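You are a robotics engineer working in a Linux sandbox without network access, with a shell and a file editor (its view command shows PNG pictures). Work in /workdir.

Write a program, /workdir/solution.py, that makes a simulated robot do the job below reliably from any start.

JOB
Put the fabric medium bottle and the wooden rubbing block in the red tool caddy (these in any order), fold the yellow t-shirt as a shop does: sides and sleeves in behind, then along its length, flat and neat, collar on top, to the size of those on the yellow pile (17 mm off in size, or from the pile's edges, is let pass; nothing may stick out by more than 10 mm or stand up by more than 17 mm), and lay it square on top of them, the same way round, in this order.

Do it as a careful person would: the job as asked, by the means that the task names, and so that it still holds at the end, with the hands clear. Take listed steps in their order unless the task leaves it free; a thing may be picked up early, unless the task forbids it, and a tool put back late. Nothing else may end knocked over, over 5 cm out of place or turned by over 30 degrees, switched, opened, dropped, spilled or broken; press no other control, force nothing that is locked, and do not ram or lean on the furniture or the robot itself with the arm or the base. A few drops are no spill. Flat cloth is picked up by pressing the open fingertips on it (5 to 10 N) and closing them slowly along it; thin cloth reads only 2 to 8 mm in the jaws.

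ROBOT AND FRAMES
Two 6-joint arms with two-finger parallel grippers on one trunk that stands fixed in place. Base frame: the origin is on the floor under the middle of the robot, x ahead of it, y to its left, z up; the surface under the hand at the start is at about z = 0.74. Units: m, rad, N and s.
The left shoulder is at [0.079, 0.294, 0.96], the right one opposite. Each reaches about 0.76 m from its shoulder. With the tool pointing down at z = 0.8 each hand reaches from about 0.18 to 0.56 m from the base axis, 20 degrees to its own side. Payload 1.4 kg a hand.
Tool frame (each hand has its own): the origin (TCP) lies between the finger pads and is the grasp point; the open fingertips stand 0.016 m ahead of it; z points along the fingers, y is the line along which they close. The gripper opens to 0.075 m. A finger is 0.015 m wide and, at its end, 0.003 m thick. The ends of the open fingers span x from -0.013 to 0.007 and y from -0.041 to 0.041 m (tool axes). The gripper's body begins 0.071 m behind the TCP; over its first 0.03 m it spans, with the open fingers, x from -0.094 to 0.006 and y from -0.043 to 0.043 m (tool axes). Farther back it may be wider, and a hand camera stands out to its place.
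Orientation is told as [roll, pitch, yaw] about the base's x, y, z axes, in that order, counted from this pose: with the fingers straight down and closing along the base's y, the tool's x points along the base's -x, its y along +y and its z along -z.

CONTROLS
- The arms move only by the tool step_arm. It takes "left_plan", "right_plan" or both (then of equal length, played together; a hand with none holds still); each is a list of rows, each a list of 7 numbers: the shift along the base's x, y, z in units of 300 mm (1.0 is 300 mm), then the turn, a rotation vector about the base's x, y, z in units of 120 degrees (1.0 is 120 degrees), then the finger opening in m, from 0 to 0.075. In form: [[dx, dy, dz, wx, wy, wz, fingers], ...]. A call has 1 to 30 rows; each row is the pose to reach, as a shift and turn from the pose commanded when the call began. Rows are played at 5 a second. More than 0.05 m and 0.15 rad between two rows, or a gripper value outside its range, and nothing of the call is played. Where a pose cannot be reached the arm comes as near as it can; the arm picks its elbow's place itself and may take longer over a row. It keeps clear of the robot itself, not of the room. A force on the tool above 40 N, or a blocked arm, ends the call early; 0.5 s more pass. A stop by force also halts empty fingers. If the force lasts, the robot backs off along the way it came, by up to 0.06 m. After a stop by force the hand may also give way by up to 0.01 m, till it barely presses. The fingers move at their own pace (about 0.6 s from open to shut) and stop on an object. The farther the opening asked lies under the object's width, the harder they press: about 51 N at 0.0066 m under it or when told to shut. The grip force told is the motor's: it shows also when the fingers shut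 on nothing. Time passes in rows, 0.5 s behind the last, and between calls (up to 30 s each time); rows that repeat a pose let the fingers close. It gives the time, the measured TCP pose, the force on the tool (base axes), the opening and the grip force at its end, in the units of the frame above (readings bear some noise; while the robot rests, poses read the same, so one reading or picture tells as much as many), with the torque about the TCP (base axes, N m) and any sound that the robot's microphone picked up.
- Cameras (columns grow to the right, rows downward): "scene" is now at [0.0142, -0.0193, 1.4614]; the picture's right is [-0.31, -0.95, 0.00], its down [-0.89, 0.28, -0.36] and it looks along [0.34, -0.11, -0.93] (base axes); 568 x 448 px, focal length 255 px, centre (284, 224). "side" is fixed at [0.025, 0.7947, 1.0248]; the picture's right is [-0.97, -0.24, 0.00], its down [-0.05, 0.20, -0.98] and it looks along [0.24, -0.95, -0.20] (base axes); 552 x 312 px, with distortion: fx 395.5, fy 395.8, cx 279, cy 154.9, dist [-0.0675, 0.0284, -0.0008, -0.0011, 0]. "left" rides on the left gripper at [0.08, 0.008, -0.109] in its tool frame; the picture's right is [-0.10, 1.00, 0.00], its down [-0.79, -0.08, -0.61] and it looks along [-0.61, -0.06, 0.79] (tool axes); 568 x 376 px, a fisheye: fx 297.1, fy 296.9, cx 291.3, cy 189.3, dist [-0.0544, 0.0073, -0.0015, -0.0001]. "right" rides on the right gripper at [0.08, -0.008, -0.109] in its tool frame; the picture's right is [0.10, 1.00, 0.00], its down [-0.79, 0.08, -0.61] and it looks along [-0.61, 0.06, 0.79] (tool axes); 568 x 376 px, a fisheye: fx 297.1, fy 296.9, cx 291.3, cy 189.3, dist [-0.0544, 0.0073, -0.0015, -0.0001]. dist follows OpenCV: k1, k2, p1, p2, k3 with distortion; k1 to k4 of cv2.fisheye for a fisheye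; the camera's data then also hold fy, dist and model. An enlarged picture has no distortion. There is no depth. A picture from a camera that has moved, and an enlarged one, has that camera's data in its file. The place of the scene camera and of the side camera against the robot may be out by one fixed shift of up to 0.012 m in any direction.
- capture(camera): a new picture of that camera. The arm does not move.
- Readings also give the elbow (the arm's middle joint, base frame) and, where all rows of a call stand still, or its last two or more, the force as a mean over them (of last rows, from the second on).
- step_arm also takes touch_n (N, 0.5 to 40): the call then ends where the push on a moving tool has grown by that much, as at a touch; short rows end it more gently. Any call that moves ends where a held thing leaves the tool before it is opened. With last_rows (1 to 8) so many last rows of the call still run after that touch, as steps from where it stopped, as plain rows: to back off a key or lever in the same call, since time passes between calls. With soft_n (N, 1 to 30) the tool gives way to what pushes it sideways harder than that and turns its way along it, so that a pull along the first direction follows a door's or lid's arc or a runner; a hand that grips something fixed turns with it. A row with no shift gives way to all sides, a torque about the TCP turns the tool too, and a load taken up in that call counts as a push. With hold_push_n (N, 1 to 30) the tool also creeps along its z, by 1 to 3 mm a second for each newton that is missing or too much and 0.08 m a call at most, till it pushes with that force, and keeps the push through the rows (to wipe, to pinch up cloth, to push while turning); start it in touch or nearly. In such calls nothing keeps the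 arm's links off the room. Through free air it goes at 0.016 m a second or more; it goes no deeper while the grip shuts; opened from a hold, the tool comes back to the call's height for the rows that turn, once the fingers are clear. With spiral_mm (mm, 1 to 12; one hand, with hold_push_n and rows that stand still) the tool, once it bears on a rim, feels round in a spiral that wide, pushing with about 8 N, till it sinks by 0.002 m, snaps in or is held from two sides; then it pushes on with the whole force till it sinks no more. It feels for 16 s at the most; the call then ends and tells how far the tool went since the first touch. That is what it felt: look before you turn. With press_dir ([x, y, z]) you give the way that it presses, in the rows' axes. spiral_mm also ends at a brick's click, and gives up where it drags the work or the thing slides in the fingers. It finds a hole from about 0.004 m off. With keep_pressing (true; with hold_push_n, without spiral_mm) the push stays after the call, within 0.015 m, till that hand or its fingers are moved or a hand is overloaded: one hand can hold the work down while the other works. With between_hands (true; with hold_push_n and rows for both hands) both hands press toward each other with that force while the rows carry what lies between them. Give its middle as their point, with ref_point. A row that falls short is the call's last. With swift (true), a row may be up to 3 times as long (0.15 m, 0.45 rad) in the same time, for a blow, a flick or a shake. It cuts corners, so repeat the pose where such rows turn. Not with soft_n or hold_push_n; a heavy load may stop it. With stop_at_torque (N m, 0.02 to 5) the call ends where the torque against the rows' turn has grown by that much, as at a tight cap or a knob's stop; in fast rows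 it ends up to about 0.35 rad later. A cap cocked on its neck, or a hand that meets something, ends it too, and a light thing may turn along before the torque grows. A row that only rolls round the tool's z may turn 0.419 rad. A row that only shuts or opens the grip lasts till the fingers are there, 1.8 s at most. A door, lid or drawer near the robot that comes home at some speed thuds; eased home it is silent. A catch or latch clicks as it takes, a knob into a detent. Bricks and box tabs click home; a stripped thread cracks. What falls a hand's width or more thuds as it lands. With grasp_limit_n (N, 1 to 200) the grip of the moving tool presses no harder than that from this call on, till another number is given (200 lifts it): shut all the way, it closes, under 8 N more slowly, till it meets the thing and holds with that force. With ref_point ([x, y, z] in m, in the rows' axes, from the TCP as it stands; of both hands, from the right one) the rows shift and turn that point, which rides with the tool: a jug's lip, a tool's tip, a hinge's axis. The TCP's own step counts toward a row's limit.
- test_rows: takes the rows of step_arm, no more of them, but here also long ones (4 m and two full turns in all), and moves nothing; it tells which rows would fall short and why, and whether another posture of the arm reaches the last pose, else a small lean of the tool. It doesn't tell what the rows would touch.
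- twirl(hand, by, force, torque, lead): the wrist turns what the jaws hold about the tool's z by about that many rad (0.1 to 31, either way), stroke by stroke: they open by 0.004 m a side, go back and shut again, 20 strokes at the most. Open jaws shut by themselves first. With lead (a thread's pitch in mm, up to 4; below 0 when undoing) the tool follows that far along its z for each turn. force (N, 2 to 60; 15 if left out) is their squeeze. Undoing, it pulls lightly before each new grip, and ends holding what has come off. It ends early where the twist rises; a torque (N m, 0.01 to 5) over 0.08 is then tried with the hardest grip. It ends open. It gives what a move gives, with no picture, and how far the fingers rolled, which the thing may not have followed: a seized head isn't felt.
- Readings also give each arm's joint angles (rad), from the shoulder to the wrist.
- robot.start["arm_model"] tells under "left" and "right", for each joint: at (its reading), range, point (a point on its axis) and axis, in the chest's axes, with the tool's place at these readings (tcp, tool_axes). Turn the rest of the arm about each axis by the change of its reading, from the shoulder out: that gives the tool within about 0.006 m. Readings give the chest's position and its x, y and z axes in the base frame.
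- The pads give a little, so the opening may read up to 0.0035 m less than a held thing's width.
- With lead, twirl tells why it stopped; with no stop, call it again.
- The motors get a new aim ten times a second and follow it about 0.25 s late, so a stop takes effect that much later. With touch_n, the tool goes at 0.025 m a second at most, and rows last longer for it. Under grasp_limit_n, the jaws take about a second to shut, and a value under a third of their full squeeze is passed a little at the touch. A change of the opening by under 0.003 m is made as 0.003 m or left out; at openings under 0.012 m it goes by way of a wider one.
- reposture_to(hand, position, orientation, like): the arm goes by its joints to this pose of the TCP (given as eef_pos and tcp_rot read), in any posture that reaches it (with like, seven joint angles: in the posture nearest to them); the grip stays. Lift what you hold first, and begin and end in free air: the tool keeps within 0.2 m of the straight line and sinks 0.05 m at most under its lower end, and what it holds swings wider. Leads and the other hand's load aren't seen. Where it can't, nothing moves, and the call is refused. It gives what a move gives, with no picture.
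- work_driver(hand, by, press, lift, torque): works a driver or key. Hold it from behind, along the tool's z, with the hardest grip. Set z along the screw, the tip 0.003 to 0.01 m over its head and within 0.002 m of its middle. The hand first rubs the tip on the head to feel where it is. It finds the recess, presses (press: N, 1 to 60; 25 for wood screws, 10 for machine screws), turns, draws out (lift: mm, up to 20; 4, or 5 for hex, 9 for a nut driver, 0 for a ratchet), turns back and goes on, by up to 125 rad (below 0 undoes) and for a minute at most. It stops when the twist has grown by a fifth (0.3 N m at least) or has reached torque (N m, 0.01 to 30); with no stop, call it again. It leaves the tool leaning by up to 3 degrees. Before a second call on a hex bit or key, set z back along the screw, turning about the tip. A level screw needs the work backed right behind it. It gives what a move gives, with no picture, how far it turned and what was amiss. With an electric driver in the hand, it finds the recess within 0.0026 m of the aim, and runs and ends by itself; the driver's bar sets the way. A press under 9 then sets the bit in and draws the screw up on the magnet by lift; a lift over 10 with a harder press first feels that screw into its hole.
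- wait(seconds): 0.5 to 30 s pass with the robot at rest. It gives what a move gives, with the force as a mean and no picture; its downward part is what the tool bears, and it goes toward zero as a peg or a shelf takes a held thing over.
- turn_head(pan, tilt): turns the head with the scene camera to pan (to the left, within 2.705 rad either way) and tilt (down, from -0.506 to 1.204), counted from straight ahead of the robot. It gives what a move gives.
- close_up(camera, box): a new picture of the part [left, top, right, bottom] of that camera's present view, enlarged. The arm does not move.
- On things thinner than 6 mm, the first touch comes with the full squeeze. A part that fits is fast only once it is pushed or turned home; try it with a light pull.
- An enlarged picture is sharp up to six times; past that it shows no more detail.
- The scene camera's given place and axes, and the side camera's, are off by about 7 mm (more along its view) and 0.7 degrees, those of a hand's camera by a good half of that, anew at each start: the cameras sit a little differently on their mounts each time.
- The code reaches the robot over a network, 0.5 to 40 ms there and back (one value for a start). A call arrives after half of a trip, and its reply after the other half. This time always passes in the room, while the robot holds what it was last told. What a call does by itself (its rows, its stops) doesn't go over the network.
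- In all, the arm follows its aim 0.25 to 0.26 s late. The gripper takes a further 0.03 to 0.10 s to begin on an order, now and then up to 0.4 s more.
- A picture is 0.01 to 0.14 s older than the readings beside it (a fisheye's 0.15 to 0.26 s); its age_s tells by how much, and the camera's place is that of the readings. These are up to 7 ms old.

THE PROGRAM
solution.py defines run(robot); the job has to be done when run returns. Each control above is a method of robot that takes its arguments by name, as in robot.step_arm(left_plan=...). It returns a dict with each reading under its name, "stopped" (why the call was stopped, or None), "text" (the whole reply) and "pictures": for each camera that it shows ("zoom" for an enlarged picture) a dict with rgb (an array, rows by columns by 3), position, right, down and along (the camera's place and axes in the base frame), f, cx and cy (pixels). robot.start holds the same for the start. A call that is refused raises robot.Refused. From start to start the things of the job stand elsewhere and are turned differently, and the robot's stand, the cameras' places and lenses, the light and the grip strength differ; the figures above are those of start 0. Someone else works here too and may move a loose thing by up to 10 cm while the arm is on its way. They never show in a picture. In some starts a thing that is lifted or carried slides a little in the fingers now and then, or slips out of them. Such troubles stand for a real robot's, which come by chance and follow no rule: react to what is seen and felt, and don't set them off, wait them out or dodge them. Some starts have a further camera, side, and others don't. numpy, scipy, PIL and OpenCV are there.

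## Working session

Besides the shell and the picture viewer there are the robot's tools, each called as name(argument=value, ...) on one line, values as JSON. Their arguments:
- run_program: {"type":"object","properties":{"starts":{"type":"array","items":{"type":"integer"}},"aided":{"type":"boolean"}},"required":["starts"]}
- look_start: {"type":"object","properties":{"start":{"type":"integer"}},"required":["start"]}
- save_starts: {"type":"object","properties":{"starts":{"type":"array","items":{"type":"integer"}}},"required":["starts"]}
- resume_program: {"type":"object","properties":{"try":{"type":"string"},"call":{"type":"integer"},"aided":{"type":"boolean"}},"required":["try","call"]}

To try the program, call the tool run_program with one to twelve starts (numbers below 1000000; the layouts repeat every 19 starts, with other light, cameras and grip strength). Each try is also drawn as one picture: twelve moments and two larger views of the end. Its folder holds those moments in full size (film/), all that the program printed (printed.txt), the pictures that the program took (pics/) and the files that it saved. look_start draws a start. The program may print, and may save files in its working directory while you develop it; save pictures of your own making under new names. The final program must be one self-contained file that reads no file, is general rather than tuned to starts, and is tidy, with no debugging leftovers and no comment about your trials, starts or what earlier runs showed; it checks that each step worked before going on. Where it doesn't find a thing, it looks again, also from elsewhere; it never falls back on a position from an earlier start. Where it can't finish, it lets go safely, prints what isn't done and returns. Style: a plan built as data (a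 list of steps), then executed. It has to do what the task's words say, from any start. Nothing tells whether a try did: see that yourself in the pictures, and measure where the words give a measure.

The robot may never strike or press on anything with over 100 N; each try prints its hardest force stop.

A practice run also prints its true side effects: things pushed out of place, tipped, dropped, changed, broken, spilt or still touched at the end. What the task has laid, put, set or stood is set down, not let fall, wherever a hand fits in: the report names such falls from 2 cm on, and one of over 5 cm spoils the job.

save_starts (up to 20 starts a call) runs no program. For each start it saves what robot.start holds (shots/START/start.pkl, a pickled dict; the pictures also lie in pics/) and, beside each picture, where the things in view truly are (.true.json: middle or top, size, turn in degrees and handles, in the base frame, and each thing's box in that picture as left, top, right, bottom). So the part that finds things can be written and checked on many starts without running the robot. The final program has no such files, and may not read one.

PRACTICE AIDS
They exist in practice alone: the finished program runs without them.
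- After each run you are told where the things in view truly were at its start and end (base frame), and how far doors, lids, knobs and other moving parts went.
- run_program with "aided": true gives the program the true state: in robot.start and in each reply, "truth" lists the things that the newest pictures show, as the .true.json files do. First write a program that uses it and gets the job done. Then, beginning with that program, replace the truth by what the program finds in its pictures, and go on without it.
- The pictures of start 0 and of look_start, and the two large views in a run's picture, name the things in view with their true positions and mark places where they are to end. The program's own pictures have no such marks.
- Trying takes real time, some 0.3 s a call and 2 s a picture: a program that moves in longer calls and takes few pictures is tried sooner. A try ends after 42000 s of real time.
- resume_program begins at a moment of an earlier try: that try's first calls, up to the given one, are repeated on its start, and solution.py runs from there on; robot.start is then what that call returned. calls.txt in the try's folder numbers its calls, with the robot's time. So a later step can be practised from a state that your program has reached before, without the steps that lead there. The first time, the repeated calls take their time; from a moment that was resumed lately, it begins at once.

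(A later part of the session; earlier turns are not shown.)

```bash
cd /workdir; ls runs/018_start17/pics | grep "left.png" | tr '\n' ' '; cat runs/018_start17/pics/*_left.json | tr -d ' \n' | cut -c1-1500; echo; sed -n 18,34p runs/018_start17/calls.txt; cat dev/cam.py | head -20
```

```text
000_left.png 011_left.png 023_left.png 035_left.png 053_left.png 066_left.png {"position":[0.2313,0.1272,1.0649],"right":[0.1063,0.9943,-0.0051],"down":[0.794,-0.0818,0.6023],"along":[0.5985,-0.0681,-0.7982],"f":297.1,"cx":291.3,"cy":189.3,"fy":296.9,"dist":[-0.0544,0.0073,-0.0015,-0.0001],"model":"fisheye","age_s":0.184}{"position":[0.2261,-0.0431,1.0056],"right":[0.5752,0.8168,-0.043],"down":[0.627,-0.4065,0.6646],"along":[0.5254,-0.4093,-0.746],"f":297.1,"cx":291.3,"cy":189.3,"fy":296.9,"dist":[-0.0544,0.0073,-0.0015,-0.0001],"model":"fisheye","age_s":0.195}{"position":[0.1978,0.0432,1.0017],"right":[0.7265,0.6871,-0.0036],"down":[0.5619,-0.5911,0.5786],"along":[0.3955,-0.4225,-0.8156],"f":297.1,"cx":291.3,"cy":189.3,"fy":296.9,"dist":[-0.0544,0.0073,-0.0015,-0.0001],"model":"fisheye","age_s":0.188}{"position":[0.225,0.0141,0.9672],"right":[0.2831,0.9591,-0.0001],"down":[0.7745,-0.2286,0.5899],"along":[0.5657,-0.167,-0.8075],"f":297.1,"cx":291.3,"cy":189.3,"fy":296.9,"dist":[-0.0544,0.0073,-0.0015,-0.0001],"model":"fisheye","age_s":0.211}{"position":[0.3584,0.0422,0.9477],"right":[0.1072,0.9943,0.0008],"down":[0.7429,-0.0806,0.6646],"along":[0.6608,-0.0707,-0.7472],"f":297.1,"cx":291.3,"cy":189.3,"fy":296.9,"dist":[-0.0544,0.0073,-0.0015,-0.0001],"model":"fisheye","age_s":0.213}{"position":[0.2083,0.0009,0.9241],"right":[-0.101,0.9948,0.0119],"down":[0.7909,0.073,0.6076],"along":[0.6036,0.0708,-0.7941],"f":297.1,"cx":291.3,"cy":189.3,"fy":296.9,"dist":[-0.0544,0.0073,-0.0015,-0.0001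],"model":"fisheye","age_s":0.196}

18 14.9 s close_up
19 15.3 s test_rows
20 18.2 s step_arm
21 18.2 s capture
22 18.4 s test_rows
23 19.6 s step_arm
24 20.3 s step_arm
25 22.8 s step_arm
26 25.2 s step_arm
27 25.3 s test_rows
28 26.4 s step_arm
29 26.4 s test_rows
30 28.0 s step_arm
31 28.0 s capture
32 28.1 s test_rows
33 30.2 s step_arm
34 32.4 s step_arm
import numpy as np, cv2, json
def load(png):
    d=json.load(open(png[:-4]+'.json')); d={k:(np.array(v) if isinstance(v,list) else v) for k,v in d.items()}
    d['rgb']=cv2.imread(png)[:,:,::-1].copy(); return d
def project(c,P):
    Q=(np.asarray(P,float)-c['position'])@np.array([c['right'],c['down'],c['along']]).T
    x,y,z=Q[...,0],Q[...,1],Q[...,2]
    m=c.get('model')
    if m=='fisheye':
        r=np.hypot(x,y)+1e-12;t=np.arctan2(r,z);k=c['dist'];t2=t*t
        s=t*(1+t2*(k[0]+t2*(k[1]+t2*(k[2]+t2*k[3]))))/r; s=np.where(t<1.5,s,1e3/r);a,b=x*s,y*s
    else:
        z=np.maximum(z,1e-4);a,b=x/z,y/z
        if m=='radial':
            k=c['dist'];r2=a*a+b*b;g=1+k[0]*r2+k[1]*r2*r2
            a,b=a*g+2*k[2]*a*b+k[3]*(r2+2*a*a),b*g+k[2]*(r2+2*b*b)+2*k[3]*a*b
    return np.stack([c['cx']+c['f']*a,c['cy']+c.get('fy',c['f'])*b],-1)
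def ortho(c,x0,x1,y0,y1,z=0.742,res=0.002):
    X,Y=np.meshgrid(np.arange(x1,x0,-res),np.arange(y1,y0,-res),indexing='ij')
    uv=project(c,np.stack([X,Y,np.full_like(X,z)],-1)).astype(np.float32)-0.5
```

```bash
cd /workdir; ls; wc -l src/*; cat src/a_head.py; cat src/g_run.py; cat solution.py
```

```text
__pycache__
dev
main.py
pics
runs
shots
solution.py
src
start0
   95 src/a_head.py
  150 src/b_view.py
   85 src/c_find.py
  219 src/d_arms.py
  270 src/e_job.py
  277 src/f_fold.py
   25 src/g_run.py
 1121 total
"""Put the bottle and the block in the caddy, fold the t-shirt and lay it on the pile.

The shirt lies face up, so each fold is made by pinching its line at both ends, lifting it until
the part to be hidden hangs free, and laying the line down over that part. The last fold needs
both hands over the pile, so the pile is drawn in for it and slid back to its place afterwards.

Points are in the base frame, in metres; angles are in degrees.
"""
import copy
import itertools
from dataclasses import dataclass, replace

import cv2
import numpy as np
from scipy import ndimage
from scipy.spatial import cKDTree
from scipy.spatial.transform import Rotation

HANDS = ("left", "right")
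SIDES = {"left": 1, "right": -1}
UP = np.array([0.0, 0.0, 1.0])
LEVEL = np.diag([1.0, 1.0, 0.0])
CORNERS = np.array([(0.5, 0.5), (0.5, -0.5), (-0.5, -0.5), (-0.5, 0.5)])

TABLE_Z = 0.74
CLOTH_Z = 0.743
PILE_Z = 0.78
TABLE_AREA = (0.15, 0.90, -0.85, 0.45)


class Trouble(Exception):
    """A step did not work and cannot be put right."""


# ---------------------------------------------------------------- geometry

def unit(angle):
    return np.array([np.cos(np.radians(angle)), np.sin(np.radians(angle))])


def heading(vector):
    return float(np.degrees(np.arctan2(vector[1], vector[0])))


def raised(points, z):
    """Plane points at height z."""
    points = np.asarray(points, float)[..., :2]
    return np.concatenate([points, np.full(points.shape[:-1] + (1,), z)], -1)


def box_round(points, margin):
    """(least x, greatest x, least y, greatest y) round some points."""
    points = np.atleast_2d(points)[:, :2]
    low, high = points.min(0) - margin, points.max(0) + margin
    return low[0], high[0], low[1], high[1]


def trace(corners, step=0.002):
    """Closely spaced points along a line of corners."""
    corners = np.asarray(corners)
    return np.vstack([np.linspace(a, b, 1 + int(np.linalg.norm(b - a) / step), endpoint=False)
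                      for a, b in zip(corners, corners[1:])])


@dataclass(frozen=True)
class Frame:
    """A place on the table with a direction: u runs along it, v to the left of it."""
    origin: np.ndarray
    angle: float

    @property
    def axes(self):
        return np.array([unit(self.angle), unit(self.angle + 90)])

    def at(self, uv):
        return self.origin + np.asarray(uv, float) @ self.axes

    def local(self, points):
        return (np.asarray(points, float)[..., :2] - self.origin) @ self.axes.T

    def shifted(self, uv):
        return Frame(self.at(uv), self.angle)

    def place(self, outline):
        """Points (u, v, z) in space."""
        return np.column_stack([self.at(outline[:, :2]), outline[:, 2]])


def rectangle(points):
    """The least rectangle round some points: its frame (u along the longer side), length and width."""
    centre, size, angle = cv2.minAreaRect((points * 1000).astype(np.float32))
    if size[0] < size[1]:
        size, angle = size[::-1], angle + 90
    return Frame(np.array(centre) / 1000, (angle + 90) % 180 - 90), size[0] / 1000, size[1] / 1000


# ---------------------------------------------------------------- the plan

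PLAN = [
    ("look over the table", survey),
    ("put the bottle in the caddy", put_in_caddy, BOTTLE),
    ("put the block in the caddy", put_in_caddy, BLOCK),
    ("take the shirt by the hem", take_hem),
    ("take the shirt by the shoulder", take_shoulder),
    ("fold the sides and sleeves in behind", fold_sides),
    ("draw the pile within reach of both hands", fetch_pile),
    ("fold the shirt along its length and lay it on the pile", fold_onto_pile),
    ("slide the pile back to its place", return_pile),
]


def run(robot):
    job = Job(robot)
    for number, (name, action, *arguments) in enumerate(PLAN):
        try:
            action(job, *arguments)
        except (Trouble, robot.Refused) as trouble:
            print(f"Stopped: {trouble}. Not done: " + "; ".join(step[0] for step in PLAN[number:]) + ".")
            return
    print("Done.")
import sys; sys.path.insert(0,'/workdir/dev')
from harness import *
def after(k,job,spy):
    if k==0:
        for h in M.HANDS: log(h,job.arms.measured(h),job.arms.aim[h])
        log('wall',job.arms.obstacles['wall'],job.pile,job.table_edge); print(job.pile.origin.round(3),round(job.pile.angle,1))
def run(robot): drive(robot,steps=[0,1,2],after=after)
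```

```bash
cd /workdir; cat src/f_fold.py
```

```text
# ---------------------------------------------------------------- cloth

PINCH_OPENING, PINCH_PUSH = 0.045, 5
BOTH_PLIES, ONE_PLY = 0.0023, 0.0013
RIDGE = 0.018


def touching_height(pose):
    """How high the fingertips' middle is when their lowest corner is on the cloth."""
    return CLOTH_Z + np.abs(np.sin(np.radians(pose.lean[1:]))) @ [0.01, pose.opening / 2]


def pinch_pose(job, hand, point, yaw, pitch, **limits):
    pose = Pose(raised(point, CLOTH_Z + 0.005), np.array([yaw, pitch, 0]), PINCH_OPENING)
    return job.arms.posture(hand, pose, PINCH_CHANGES, **limits)


def pinch(job, places, outline, least=BOTH_PLIES):
    """Presses the open fingertips on the cloth and closes them along it.

    places gives each hand's (point, yaw, pitch); outline is cloth for the hands' cameras to go by.
    """
    arms = job.arms

    def poses(height, widening):
        found = {hand: pinch_pose(job, hand, *place) or pinch_pose(job, hand, *place, slack=0.012)
                 for hand, place in places.items()}
        if None in found.values():
            raise Trouble("the shirt is out of reach")
        return {hand: pose.shifted(height * UP).opened(pose.opening + widening) for hand, pose in found.items()}

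    for attempt in range(4):
        arms.move({hand: [pose] for hand, pose in poses(0.055, 0.005 * attempt).items()})
        for hand in places:
            job.sight(hand, outline)
        low = poses(0.02, 0.005 * attempt)
        arms.play([low], pace=0.02)
        arms.settle(low, keep=LEVEL)
        arms.touch_down(places, PINCH_PUSH)
        for hand, pose in low.items():
            error = touching_height(pose) - arms.measured(hand).tip[2]
            arms.set_offset(hand, arms.offset[hand] + np.clip(error, -0.02, 0.02) * UP)
        arms.grip(places, 0.0, hold_push_n=PINCH_PUSH, **DOWNWARD)
        places = {hand: place for hand, place in places.items()
                  if not (least if attempt < 2 else ONE_PLY) <= arms.width(hand) < 0.016}
        if not places:
            return
        arms.play([{hand: arms.aim[hand].shifted(0.01 * UP).opened(low[hand].opening) for hand in places}])
    raise Trouble("the fingers get no hold on the shirt")


def carry_cloth(job, ways, pace):
    if not job.arms.move(ways, pace):
        raise Trouble("an arm was stopped while it carried the shirt")
    if min(map(job.arms.width, ways)) < 0.001:
        raise Trouble("the shirt slipped out of the fingers")


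def let_go(job, outward):
    """Opens the fingers so that they wipe the pinched ridge outward, and takes the hands away."""
    arms, outward = job.arms, raised(outward, 0.0)
    arms.play([{hand: arms.aim[hand].shifted(0.008 * outward).opened(0.024) for hand in HANDS}])
    arms.move({hand: [arms.aim[hand].shifted(0.012 * outward + 0.03 * UP),
                      arms.aim[hand].shifted(0.012 * outward + 0.09 * UP), PARKED[hand]] for hand in HANDS})


# ---------------------------------------------------------------- the sides

HEM_POINT, SHOULDER_POINT = np.array([0.02, 0.092]), np.array([0.392, 0.092])
NEAREST_HEM, STRIP_ANGLE, STRIP_Y = 0.24, -5.0, 0.02
TAUT = 0.012
# The way of the held line as (distance to the right of where it ends, height): hanging free, down to
# the right so that the right side lies face down, and back over it so that the left side goes under.
ZIGZAG = [(0.0, 0.355)] * 4 + [(0.06, 0.312), (0.211, 0.16), (0.178, 0.16), (0.068, 0.052), (RIDGE, 0.012)]


def locate_shirt(job, guess, outline):
    for _ in range(2):
        view = job.look(shirt_box(guess))
        fit = fit_outline(view, guess, outline)
        if fit:
            return fit[0], chart(view, shirt_box(fit[0]), CLOTH_Z)
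        guess = guess_shirt(job.look_round()) or guess
    raise Trouble("the shirt does not lie flat where it can be seen")


def take_hem(job):
    """Pinches the left fold line at the hem, and draws the shirt in till the right hand reaches its other end."""
    arms = job.arms
    shirt, outline = locate_shirt(job, job.shirt, SHIRT_OUTLINE)
    pinch(job, {"left": (shirt.at(HEM_POINT), shirt.angle, 0)}, outline)
    draw = (HEM_POINT - SHIRT_MIDDLE) / np.linalg.norm(HEM_POINT - SHIRT_MIDDLE)
    for pull in np.arange(0, 0.16, 0.005):
        job.shirt = shirt.shifted(pull * draw)
        right = pinch_pose(job, "right", job.shirt.at(SHOULDER_POINT), shirt.angle, 25, slack=0.035)
        if job.shirt.origin[0] < 0.212 or (right and right.lean[1] < 34):
            break
    hem = arms.measured("left").tip + raised(job.shirt.origin - shirt.origin, 0.008)
    left = Pose(hem, np.array([*arms.aim["left"].lean[:2], -10]), 0.0)
    right = pinch_pose(job, "right", job.shirt.at(SHOULDER_POINT), shirt.angle, 25)
    carry_cloth(job, {"left": [arms.posture("left", left, other=right, margin=0.025) or left]}, 0.02)


def take_shoulder(job):
    job.shirt, outline = locate_shirt(job, job.shirt, SHIRT_OUTLINE[SHIRT_OUTLINE[:, 0] > 0.24])
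    pinch(job, {"right": (job.shirt.at(SHOULDER_POINT), job.shirt.angle, 25)}, outline)


def fold_sides(job):
    """Lifts the shirt by the held line and lays it down in a zigzag, which puts both sides in behind."""
    arms = job.arms
    y = min(STRIP_Y, arms.obstacles["caddy"][0][1] - 0.015)
    crease = Frame(np.array([np.clip(job.table_edge, NEAREST_HEM, NEAREST_HEM + 0.015), y]), STRIP_ANGLE)
    held = {hand: arms.measured(hand) for hand in HANDS}
    line = held["right"].tip - held["left"].tip
    ways = {}
    for hand, u in (("left", -TAUT / 2), ("right", np.linalg.norm(line) + TAUT / 2)):
        lean = np.array([arms.aim[hand].lean[0] + crease.angle - heading(line), arms.aim[hand].lean[1], 0])
        ways[hand] = [replace(arms.aim[hand], tip=held[hand].tip + 0.04 * UP)]
        ways[hand] += [Pose(raised(crease.at((HEM_POINT[0] + u, -aside)), CLOTH_Z + height), lean, 0.0)
                       for aside, height in ZIGZAG]
    carry_cloth(job, ways, pace=0.025)
    across = raised(crease.axes[1], 0.0)
    arms.settle({hand: way[-1] for hand, way in ways.items()}, keep=np.outer(across, across))
    let_go(job, crease.axes[1])
    job.shirt = crease.shifted((0, -FOLDED_WIDTH / 2))


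def shirt_points(job):
    """The points that the partly folded shirt covers, and its edges in space."""
    box = box_round(job.shirt.at(SHIRT_MIDDLE + CORNERS * [0.45, FOLDED_WIDTH]), 0.06)
    for _ in range(2):
        view = job.look(box)
        patches = cloth_patches(view, box, [CLOTH_Z + 0.004], 0.04)
        if patches:
            points = min(patches, key=lambda patch: np.linalg.norm(patch.mean(0) - job.shirt.at(SHIRT_MIDDLE)))
            edges = chart(view, box, CLOTH_Z + 0.004)
            return points, edges[cKDTree(points[::7]).query(edges[:, :2])[0] < 0.01]
        box = TABLE_AREA
    raise Trouble("the shirt is not in view")


def side_line(frame, points, side):
    """A frame along the left (1) or right (-1) edge of the shirt, and how far the edge strays from it."""
    u, v = frame.local(points).T
    stations = np.arange(0.06, 0.39, 0.01)
    edge = np.array([side * np.max(side * v[abs(u - station) < 0.002], initial=-1.0) for station in stations])
    slope, offset = np.polyfit(stations, edge, 1)
    stray = np.abs(edge - offset - slope * stations).max()
    return Frame(frame.at((0, offset)), frame.angle + np.degrees(np.arctan(slope))), stray


def measure_strip(job):
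    """The frame of the side-folded shirt (origin at the collar's tips), its width and its edges."""
    points, outline = shirt_points(job)
    left, right = (side_line(job.shirt, points, side)[0] for side in (1, -1))
    job.shirt = Frame((left.origin + right.origin) / 2, (left.angle + right.angle) / 2)
    width = np.linalg.norm(left.at(SHIRT_MIDDLE) - right.at(SHIRT_MIDDLE))
    u, v = job.shirt.local(points).T
    collar = np.mean([u[(side * v > 0) & (side * v < 0.07)].max() for side in (1, -1)])
    return job.shirt.shifted((collar, 0)), width, outline


# ---------------------------------------------------------------- the pile

# How the right hand may be held to push the pile from its left (1) or right (-1) side, as (yaw, pitch).
PUSH_LEANS = {1: [(90, -12), (-90, 44)], -1: [(-90, 0)]}


def stroke(job, goal, side, lean, along):
    """The right hand's poses, as far as it reaches, for pushing the pile to goal from one side."""
    pile, poses = job.pile, []
    way = pile.local(goal.origin)
    contact = (along - 0.055 * np.clip(way[0] / max(abs(way[1]), 0.01), -0.5, 0.5), side * FOLDED_WIDTH / 2)
    frames = [pile.shifted((0, side * 0.024))] + [
        Frame(pile.at(part * way), pile.angle + part * (goal.angle - pile.angle))
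        for part in np.linspace(0, 1, 2 + int(abs(way[1]) / 0.015))]
    for frame in frames:
        job.set_pile(frame if poses else pile, job.pile_top)
        pose = Pose(raised(frame.at(contact), TABLE_Z + 0.012), np.array([frame.angle + lean[0], lean[1], 0]), 0.075)
        pose = job.arms.posture("right", pose, PUSH_CHANGES if side < 0 else PUSH_CHANGES[:9], slack=0.016)
        if pose is None:
            break
        poses.append(pose)
    return poses


def push_pile(job, goal, side, along=0.0):
    """Slides the pile toward goal with two fingertips against its foot. Returns whether the hand could."""
    arms, pile = job.arms, job.pile
    strokes = []
    for lean in PUSH_LEANS[side]:
        job.set_pile(pile, job.pile_top)
        poses = stroke(job, goal, side, lean, along)
        strokes.append((len(poses), poses, job.pile))
    _, poses, end = max(strokes, key=lambda each: each[0])
    job.set_pile(pile, job.pile_top)
    if len(poses) < 3:
        return False
    arms.move({"right": [poses[0].shifted(raised((0, 0.03), 0.075))]})
    job.sight("right", pile.place(PILE_OUTLINE)) if side < 0 else None
    arms.move({"right": [poses[0].shifted(0.05 * UP)]}, pace=0.015)
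    arms.play([{"right": poses[0].shifted(0.022 * UP)}], pace=0.015)
    arms.touch_down(["right"], 2)
    level = arms.aim["right"].tip[2] - poses[0].tip[2]
    arms.play([{"right": pose.shifted(level * UP)} for pose in poses], hold_push_n=2, **DOWNWARD)
    job.set_pile(end, job.pile_top)
    arms.play([{"right": arms.aim["right"].shifted(raised(0.02 * side * end.axes[1], 0.012))}])
    arms.park(["right"], rise=0.09)
    return True


def fetch_pile(job):
    """Slides the pile up beside the shirt."""
    _, width, _ = measure_strip(job)
    for _ in range(4):
        job.set_pile(see_pile(job, job.pile.origin), PILE_Z)
        goal = Frame(np.array([max(0.37, job.table_edge + 0.085), 0.0]), np.clip(job.pile.angle, 0, 8))
        overlap = job.shirt.local(goal.at(CORNERS * [FOLDED_LENGTH, FOLDED_WIDTH]))[:, 1].max() + width / 2
        goal = Frame(goal.origin - (0, overlap + 0.035), goal.angle)
        if job.pile.origin[1] > goal.origin[1] - 0.025:
            return
        if not (push_pile(job, goal, -1) or push_pile(job, job.pile.shifted((0, 0.08)), -1, along=-0.028)):
            break
    raise Trouble("the pile does not come within reach of both hands")


def fold_onto_pile(job):
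    """Lifts the shirt by its middle, so that it hangs doubled, and lays it on the pile, collar first."""
    arms, pile = job.arms, job.pile
    strip, width, outline = measure_strip(job)
    reach = width / 2 - 0.018

    def over_pile(hand, u, v, height, opening=0.0):
        return Pose(raised(pile.at((u, v)), PILE_Z + height), np.array([pile.angle - 80 * SIDES[hand], 25, 0]), opening)

    at_strip = dict(arms.offset)
    arms.move({hand: [over_pile(hand, -0.085, side * reach, 0.06, 0.045)] for hand, side in SIDES.items()})
    for hand in HANDS:
        job.sight(hand, pile.place(PILE_OUTLINE))
    at_pile = dict(arms.offset)
    for hand in HANDS:
        arms.set_offset(hand, at_strip[hand])

    pinch(job, {hand: (strip.at((-FOLDED_LENGTH - 0.005, side * reach)), strip.angle - 80 * side, 25)
                for hand, side in SIDES.items()}, outline)
    held = {hand: arms.measured(hand) for hand in HANDS}
    carry_cloth(job, {hand: [replace(arms.aim[hand], tip=held[hand].tip + 0.262 * UP)] for hand in HANDS}, 0.025)
    ways = {}
    for hand, side in SIDES.items():
        arms.set_offset(hand, at_pile[hand])
        u, v = strip.local(held[hand].tip)
        u, v = u + FOLDED_LENGTH / 2 + RIDGE, v + side * 0.003
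        start = over_pile(hand, FOLDED_LENGTH / 2 + 0.02, v, 0.225)
        ways[hand] = [start] * 4 + [over_pile(hand, u + 0.04, v, 0.045), over_pile(hand, u, v, 0.022)]
    carry_cloth(job, ways, 0.022)
    along = raised(pile.axes[0], 0.0)
    arms.settle({hand: way[-1] for hand, way in ways.items()}, keep=np.outer(along, along))
    let_go(job, -pile.axes[0])
    job.shirt = None
    job.set_pile(pile, PILE_Z + 0.025)


def return_pile(job):
    """Pushes the pile back to its place, following it by the print of the shirt that now lies on top."""
    home = job.pile_home
    marker, _ = see_print(job, job.pile.origin, job.pile_top)
    slip, twist = marker.local(job.pile.origin), job.pile.angle - marker.angle
    for _ in range(4):
        if home.local(job.pile.origin)[1] < 0.01 or not push_pile(job, home, 1):
            break
        marker, _ = see_print(job, job.pile.origin, job.pile_top)
        job.set_pile(Frame(marker.at(slip), marker.angle + twist), job.pile_top)
    if np.linalg.norm(home.local(job.pile.origin)) > 0.04:
        raise Trouble("the pile is not back in its place")
```

```bash
cd /workdir; cat src/d_arms.py
```

```text
# ---------------------------------------------------------------- arms

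SHOULDERS = {"left": np.array([0.06, 0.3, 0.96]), "right": np.array([0.06, -0.3, 0.96])}
OTHER = {"left": "right", "right": "left"}
UPPER_ARM, FOREARM, CRANK = 0.264, np.hypot(0.245, 0.06), np.arctan2(0.06, 0.245)
JOINT_LOWS = np.array([-1.536, 0.035, -1.536, 0.035, -2.059]) + 0.05
JOINT_HIGHS = np.array([2.059, 3.054, 1.536, 3.107, 2.059]) - 0.05
LEAST_SLACK = 0.022
FINGERS_DOWN = np.diag([-1.0, 1.0, -1.0])
TCP_TO_TIP = np.array([-0.003, 0.0, 0.016])
# What sticks out of a hand, in tool axes from the fingertips: the wrist, the camera, the racks and
# the heels of the fingers; and the room that each, and last the wrist's motor, needs from things.
HAND_PARTS = np.array([(-0.041, 0, -0.1823), (0.083, 0, -0.125), (-0.04, 0.08, -0.10), (-0.04, -0.08, -0.10),
                       (-0.091, 0.043, -0.087), (-0.091, -0.043, -0.087)])
PART_ROOM = np.array([0.05, 0.028, 0.02, 0.02, 0.008, 0.008, 0.046])
WRIST_MOTOR = 0.06
# The room that the upper arm, the forearm and the hand's parts need from the other arm.
ARM_ROOM = np.array([0.085] * 4 + [0.065] + [0.075] * 5 + [0.05] + [0.075, 0.025, 0.02, 0.02, 0.02, 0.02, 0.02])
# Boxes as (least corner, greatest corner).
TABLE = (-1, -2, 0), (2, 2, TABLE_Z + 0.008)
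PLATFORM = (-1, -0.46, 0), (0.163, 0.46, 0.9)
ROW_SHIFT, ROW_TURN = 0.045, 0.14
DOWNWARD = {"press_dir": [0, 0, -1]}


def lean_changes(most_yaw, most_roll):
    """Changes of (yaw, pitch, roll), the least disturbing first."""
    changes = np.stack(np.meshgrid(np.arange(-most_yaw, most_yaw + 1, 6), np.arange(-60, 61, 2),
                                   np.arange(-most_roll, most_roll + 1, 3)), -1).reshape(-1, 3)
    return changes[np.argsort(np.square(changes * [1.5, 1, 1]).sum(1), kind="stable")]


ANY_CHANGES, PINCH_CHANGES, PUSH_CHANGES = lean_changes(12, 63), lean_changes(18, 3), lean_changes(0, 12)


def attitude(lean):
    """Tool axes for (yaw, pitch, roll). Pitch swings the fingertips ahead, roll swings them to the left."""
    yaw, pitch, roll = np.moveaxis(np.asarray(lean, float), -1, 0)
    return Rotation.from_euler("ZXY", np.stack([yaw, roll, -pitch], -1), degrees=True).as_matrix() @ FINGERS_DOWN


@dataclass(frozen=True)
class Pose:
    """Where the fingertips are, how the hand leans and how far it is open."""
    tip: np.ndarray
    lean: np.ndarray
    opening: float

    @property
    def tcp(self):
        return self.tip - attitude(self.lean) @ TCP_TO_TIP

    def shifted(self, shift):
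        return replace(self, tip=self.tip + shift)

    def opened(self, opening):
        return replace(self, opening=opening)

    def towards(self, other, part):
        return Pose(self.tip + part * (other.tip - self.tip),
                    np.add(self.lean, part * np.subtract(other.lean, self.lean)), other.opening)

    def row_to(self, other):
        turn = Rotation.from_matrix(attitude(other.lean) @ attitude(self.lean).T).as_rotvec()
        return [*(other.tcp - self.tcp) / 0.3, *turn / np.radians(120), other.opening]


PARKED = {"left": Pose(np.array([0.38, 0.42, 1.12]), (15, 60, 0), 0.045),
          "right": Pose(np.array([0.42, -0.42, 1.28]), (-15, 80, 0), 0.045)}


def arm_shape(hand, tip, axes):
    """For each set of tool axes: points along the arm, and how much more it could stretch (0 past a joint's end)."""
    parts = tip + HAND_PARTS @ axes.transpose(0, 2, 1)
    wrist = parts[:, 0] - SHOULDERS[hand]
    azimuth = np.arctan2(wrist[:, 1], wrist[:, 0])
    turned = Rotation.from_euler("z", -azimuth[:, None]).as_matrix() @ axes @ FINGERS_DOWN
    pitch = np.arctan2(turned[:, 0, 2], turned[:, 2, 2])
    # Places in the arm's plane are complex numbers: up + outward * 1j.
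    far = wrist[:, 2] + 1j * (np.hypot(wrist[:, 0], wrist[:, 1]) - 0.02) + 0.074 * np.exp(1j * pitch)
    bend = np.arccos(np.clip((abs(far) ** 2 - UPPER_ARM ** 2 - FOREARM ** 2) / (2 * UPPER_ARM * FOREARM), -1, 1))
    shoulder = np.angle(far) - np.angle(UPPER_ARM + FOREARM * np.exp(1j * bend))
    joints = np.stack([shoulder, bend + CRANK, pitch + np.pi - shoulder - bend - CRANK,
                       np.arccos(np.clip(turned[:, 1, 2], -1, 1)), np.arctan2(turned[:, 1, 0], turned[:, 1, 1])], 1)
    chain = np.hstack([np.outer(np.exp(1j * shoulder), np.linspace(0.05, UPPER_ARM, 5)),
                       far[:, None] - np.outer(np.exp(1j * (shoulder + bend + CRANK)), np.linspace(0.245, 0, 6)),
                       (far - (0.074 - 1j * WRIST_MOTOR) * np.exp(1j * pitch))[:, None]])
    outward, azimuth = chain.imag + 0.02, azimuth[:, None]
    links = SHOULDERS[hand] + np.stack([outward * np.cos(azimuth), outward * np.sin(azimuth), chain.real], -1)
    within = ((joints > JOINT_LOWS) & (joints < JOINT_HIGHS)).all(1)
    return np.concatenate([links[:, :-1], parts, links[:, -1:]], 1), (UPPER_ARM + FOREARM - abs(far)) * within


def spaced(at, ends, pace):
    """Evenly spaced rows ({hand: pose}) from one row to another."""
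    need = max(max(np.linalg.norm(end.tip - at[hand].tip) / pace,
                   np.linalg.norm(np.radians(np.subtract(end.lean, at[hand].lean))) / ROW_TURN)
               for hand, end in ends.items())
    count = max(1, int(np.ceil(need - 1e-6)))
    return [{hand: at[hand].towards(end, k / count) for hand, end in ends.items()} for k in range(1, count + 1)]


class Arms:
    """Moves the hands. Poses are as the scene camera sees them; `offset` is that less what a hand reads."""

    def __init__(self, robot):
        self.robot = robot
        self.reading = robot.start
        self.obstacles = {"table": TABLE}
        self.offset = {hand: np.zeros(3) for hand in HANDS}
        self.aim = {hand: self.measured(hand) for hand in HANDS}

    def width(self, hand):
        return self.reading[hand + "_width"]

    def measured(self, hand):
        turn = Rotation.from_euler("xyz", self.reading[hand + "_tcp_rot"])
        yaw, roll, pitch = turn.as_euler("ZXY", degrees=True)
        tip = self.reading[hand + "_eef_pos"] + turn.apply(FINGERS_DOWN @ TCP_TO_TIP) + self.offset[hand]
        return Pose(tip, np.array([yaw, -pitch, roll]), min(self.width(hand), 0.075))

    def set_offset(self, hand, offset):
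        self.aim[hand] = self.aim[hand].shifted(offset - self.offset[hand])
        self.offset[hand] = offset

    def allows(self, hand, tip, leans, other=None, margin=0.005, slack=LEAST_SLACK):
        """For each lean, whether the hand can be at tip with it, clear of things and of the other hand's pose."""
        points, spare = arm_shape(hand, tip - self.offset[hand], attitude(np.atleast_2d(leans)))
        free = spare > slack
        parts = points[:, -len(PART_ROOM):]
        for low, high in [PLATFORM, *(np.subtract(box, self.offset[hand]) for box in self.obstacles.values())]:
            free &= (np.linalg.norm(parts - np.clip(parts, low, high), axis=2) > PART_ROOM).all(1)
        if other is not None:
            others = arm_shape(OTHER[hand], other.tip - self.offset[OTHER[hand]], attitude([other.lean]))[0][0]
            gaps = np.linalg.norm(points[free][:, :, None] - others, axis=3) - ARM_ROOM - ARM_ROOM[:, None]
            free[free] = (gaps > margin).all((1, 2))
        return free

    def posture(self, hand, pose, changes=ANY_CHANGES, **limits):
        """The pose, leaning as little otherwise as the arm needs; None if no lean will do."""
        for some in np.split(changes, [1, 100, 500, 1500, 3000, 6000]):
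            if len(some):
                free = self.allows(hand, pose.tip, pose.lean + some, **limits)
                if free.any():
                    return replace(pose, lean=pose.lean + some[free.argmax()])
        return None

    def move(self, ways, pace=ROW_SHIFT):
        """Takes each hand through its list of poses, leaning as it has to. Returns whether they got through."""
        for margin in (0.005, 0.02, 0.035):
            rows = self._route(ways, pace, margin)
            samples = [rows[k] for k in np.linspace(0, len(rows) - 1, min(len(rows), 30)).round().astype(int)]
            if "fall short" not in self.robot.test_rows(**self._plans(samples))["text"]:
                return self.play(rows)
        raise Trouble("an arm finds no clear way")

    def _route(self, ways, pace, margin):
        """The rows along the ways. Where both hands move, the left one makes room for the right one."""
        rows, at = [], self.aim
        for leg in zip(*ways.values()):
            ends = dict(zip(ways, leg))
            for row in spaced(at, ends, pace):
                for hand in sorted(row, reverse=True):
                    other = None if hand == "right" and "left" in row else {**self.aim, **row}[OTHER[hand]]
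                    row[hand] = (self.posture(hand, row[hand], other=other, margin=margin)
                                 or self.posture(hand, row[hand], other=other, margin=-0.01, slack=0.008) or row[hand])
                rows.append(row)
            at = ends
        return rows

    def _plans(self, rows):
        return {hand + "_plan": [self.aim[hand].row_to(row[hand]) for row in rows] for hand in rows[0]}

    def play(self, rows, pace=ROW_SHIFT, **options):
        """Plays rows ({hand: pose}) as they are. Returns whether they ran to their end."""
        rows = [row for at, ends in zip([self.aim] + rows, rows) for row in spaced(at, ends, pace)]
        for part in np.array_split(np.array(rows), -(-len(rows) // 30)):
            self.reading = self.robot.step_arm(**self._plans(part), **options)
            ended = self.reading["stopped"] is None and "out of reach" not in self.reading["text"]
            for hand, pose in part[-1].items():
                self.aim[hand] = pose if ended else self.measured(hand).opened(pose.opening)
                if "hold_push_n" in options:
                    sink = self.measured(hand).tip[2] - 0.006 - self.aim[hand].tip[2]
                    self.aim[hand] = self.aim[hand].shifted(sink * UP)
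            if not ended:
                return False
        return True

    def settle(self, goals, keep=np.eye(3)):
        """Takes up most of the lag of the soft joints. `keep` projects out directions that must not be forced."""
        misses = {hand: keep @ (goal.tip - self.measured(hand).tip) for hand, goal in goals.items()}
        row = {hand: self.aim[hand].shifted(np.clip(0.7 * miss, -0.012, 0.012))
               for hand, miss in misses.items() if np.linalg.norm(miss) > 0.0035}
        if row:
            self.play([row])

    def grip(self, hands, opening, **options):
        return self.play([{hand: self.aim[hand].opened(opening) for hand in hands}], **options)

    def touch_down(self, hands, force):
        """Lets the hands creep down until they press with the force. Returns whether all of them do."""
        for _ in range(6):
            heights = {hand: self.measured(hand).tip[2] for hand in hands}
            self.play([{hand: self.aim[hand] for hand in hands}] * 3, hold_push_n=force, **DOWNWARD)
            hands = [hand for hand, z in heights.items()
                     if z - self.measured(hand).tip[2] > 0.0015 or self.reading[hand + "_wrist_force"][2] < force]
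            if not hands:
                break
        return not hands

    def park(self, hands=HANDS, rise=0.05):
        """Takes the hands out of the scene camera's way, where the commanded poses are set anew."""
        self.move({hand: [self.aim[hand].shifted(rise * UP), PARKED[hand]] for hand in hands})
        for hand in hands:
            turn = Rotation.from_matrix(attitude(self.aim[hand].lean) @ FINGERS_DOWN)
            self.reading = self.robot.reposture_to(
                hand=hand, position=(self.aim[hand].tcp - self.offset[hand]).tolist(),
                orientation=turn.as_euler("xyz").tolist(), like=list(self.reading[hand + "_joint angles"]))
```

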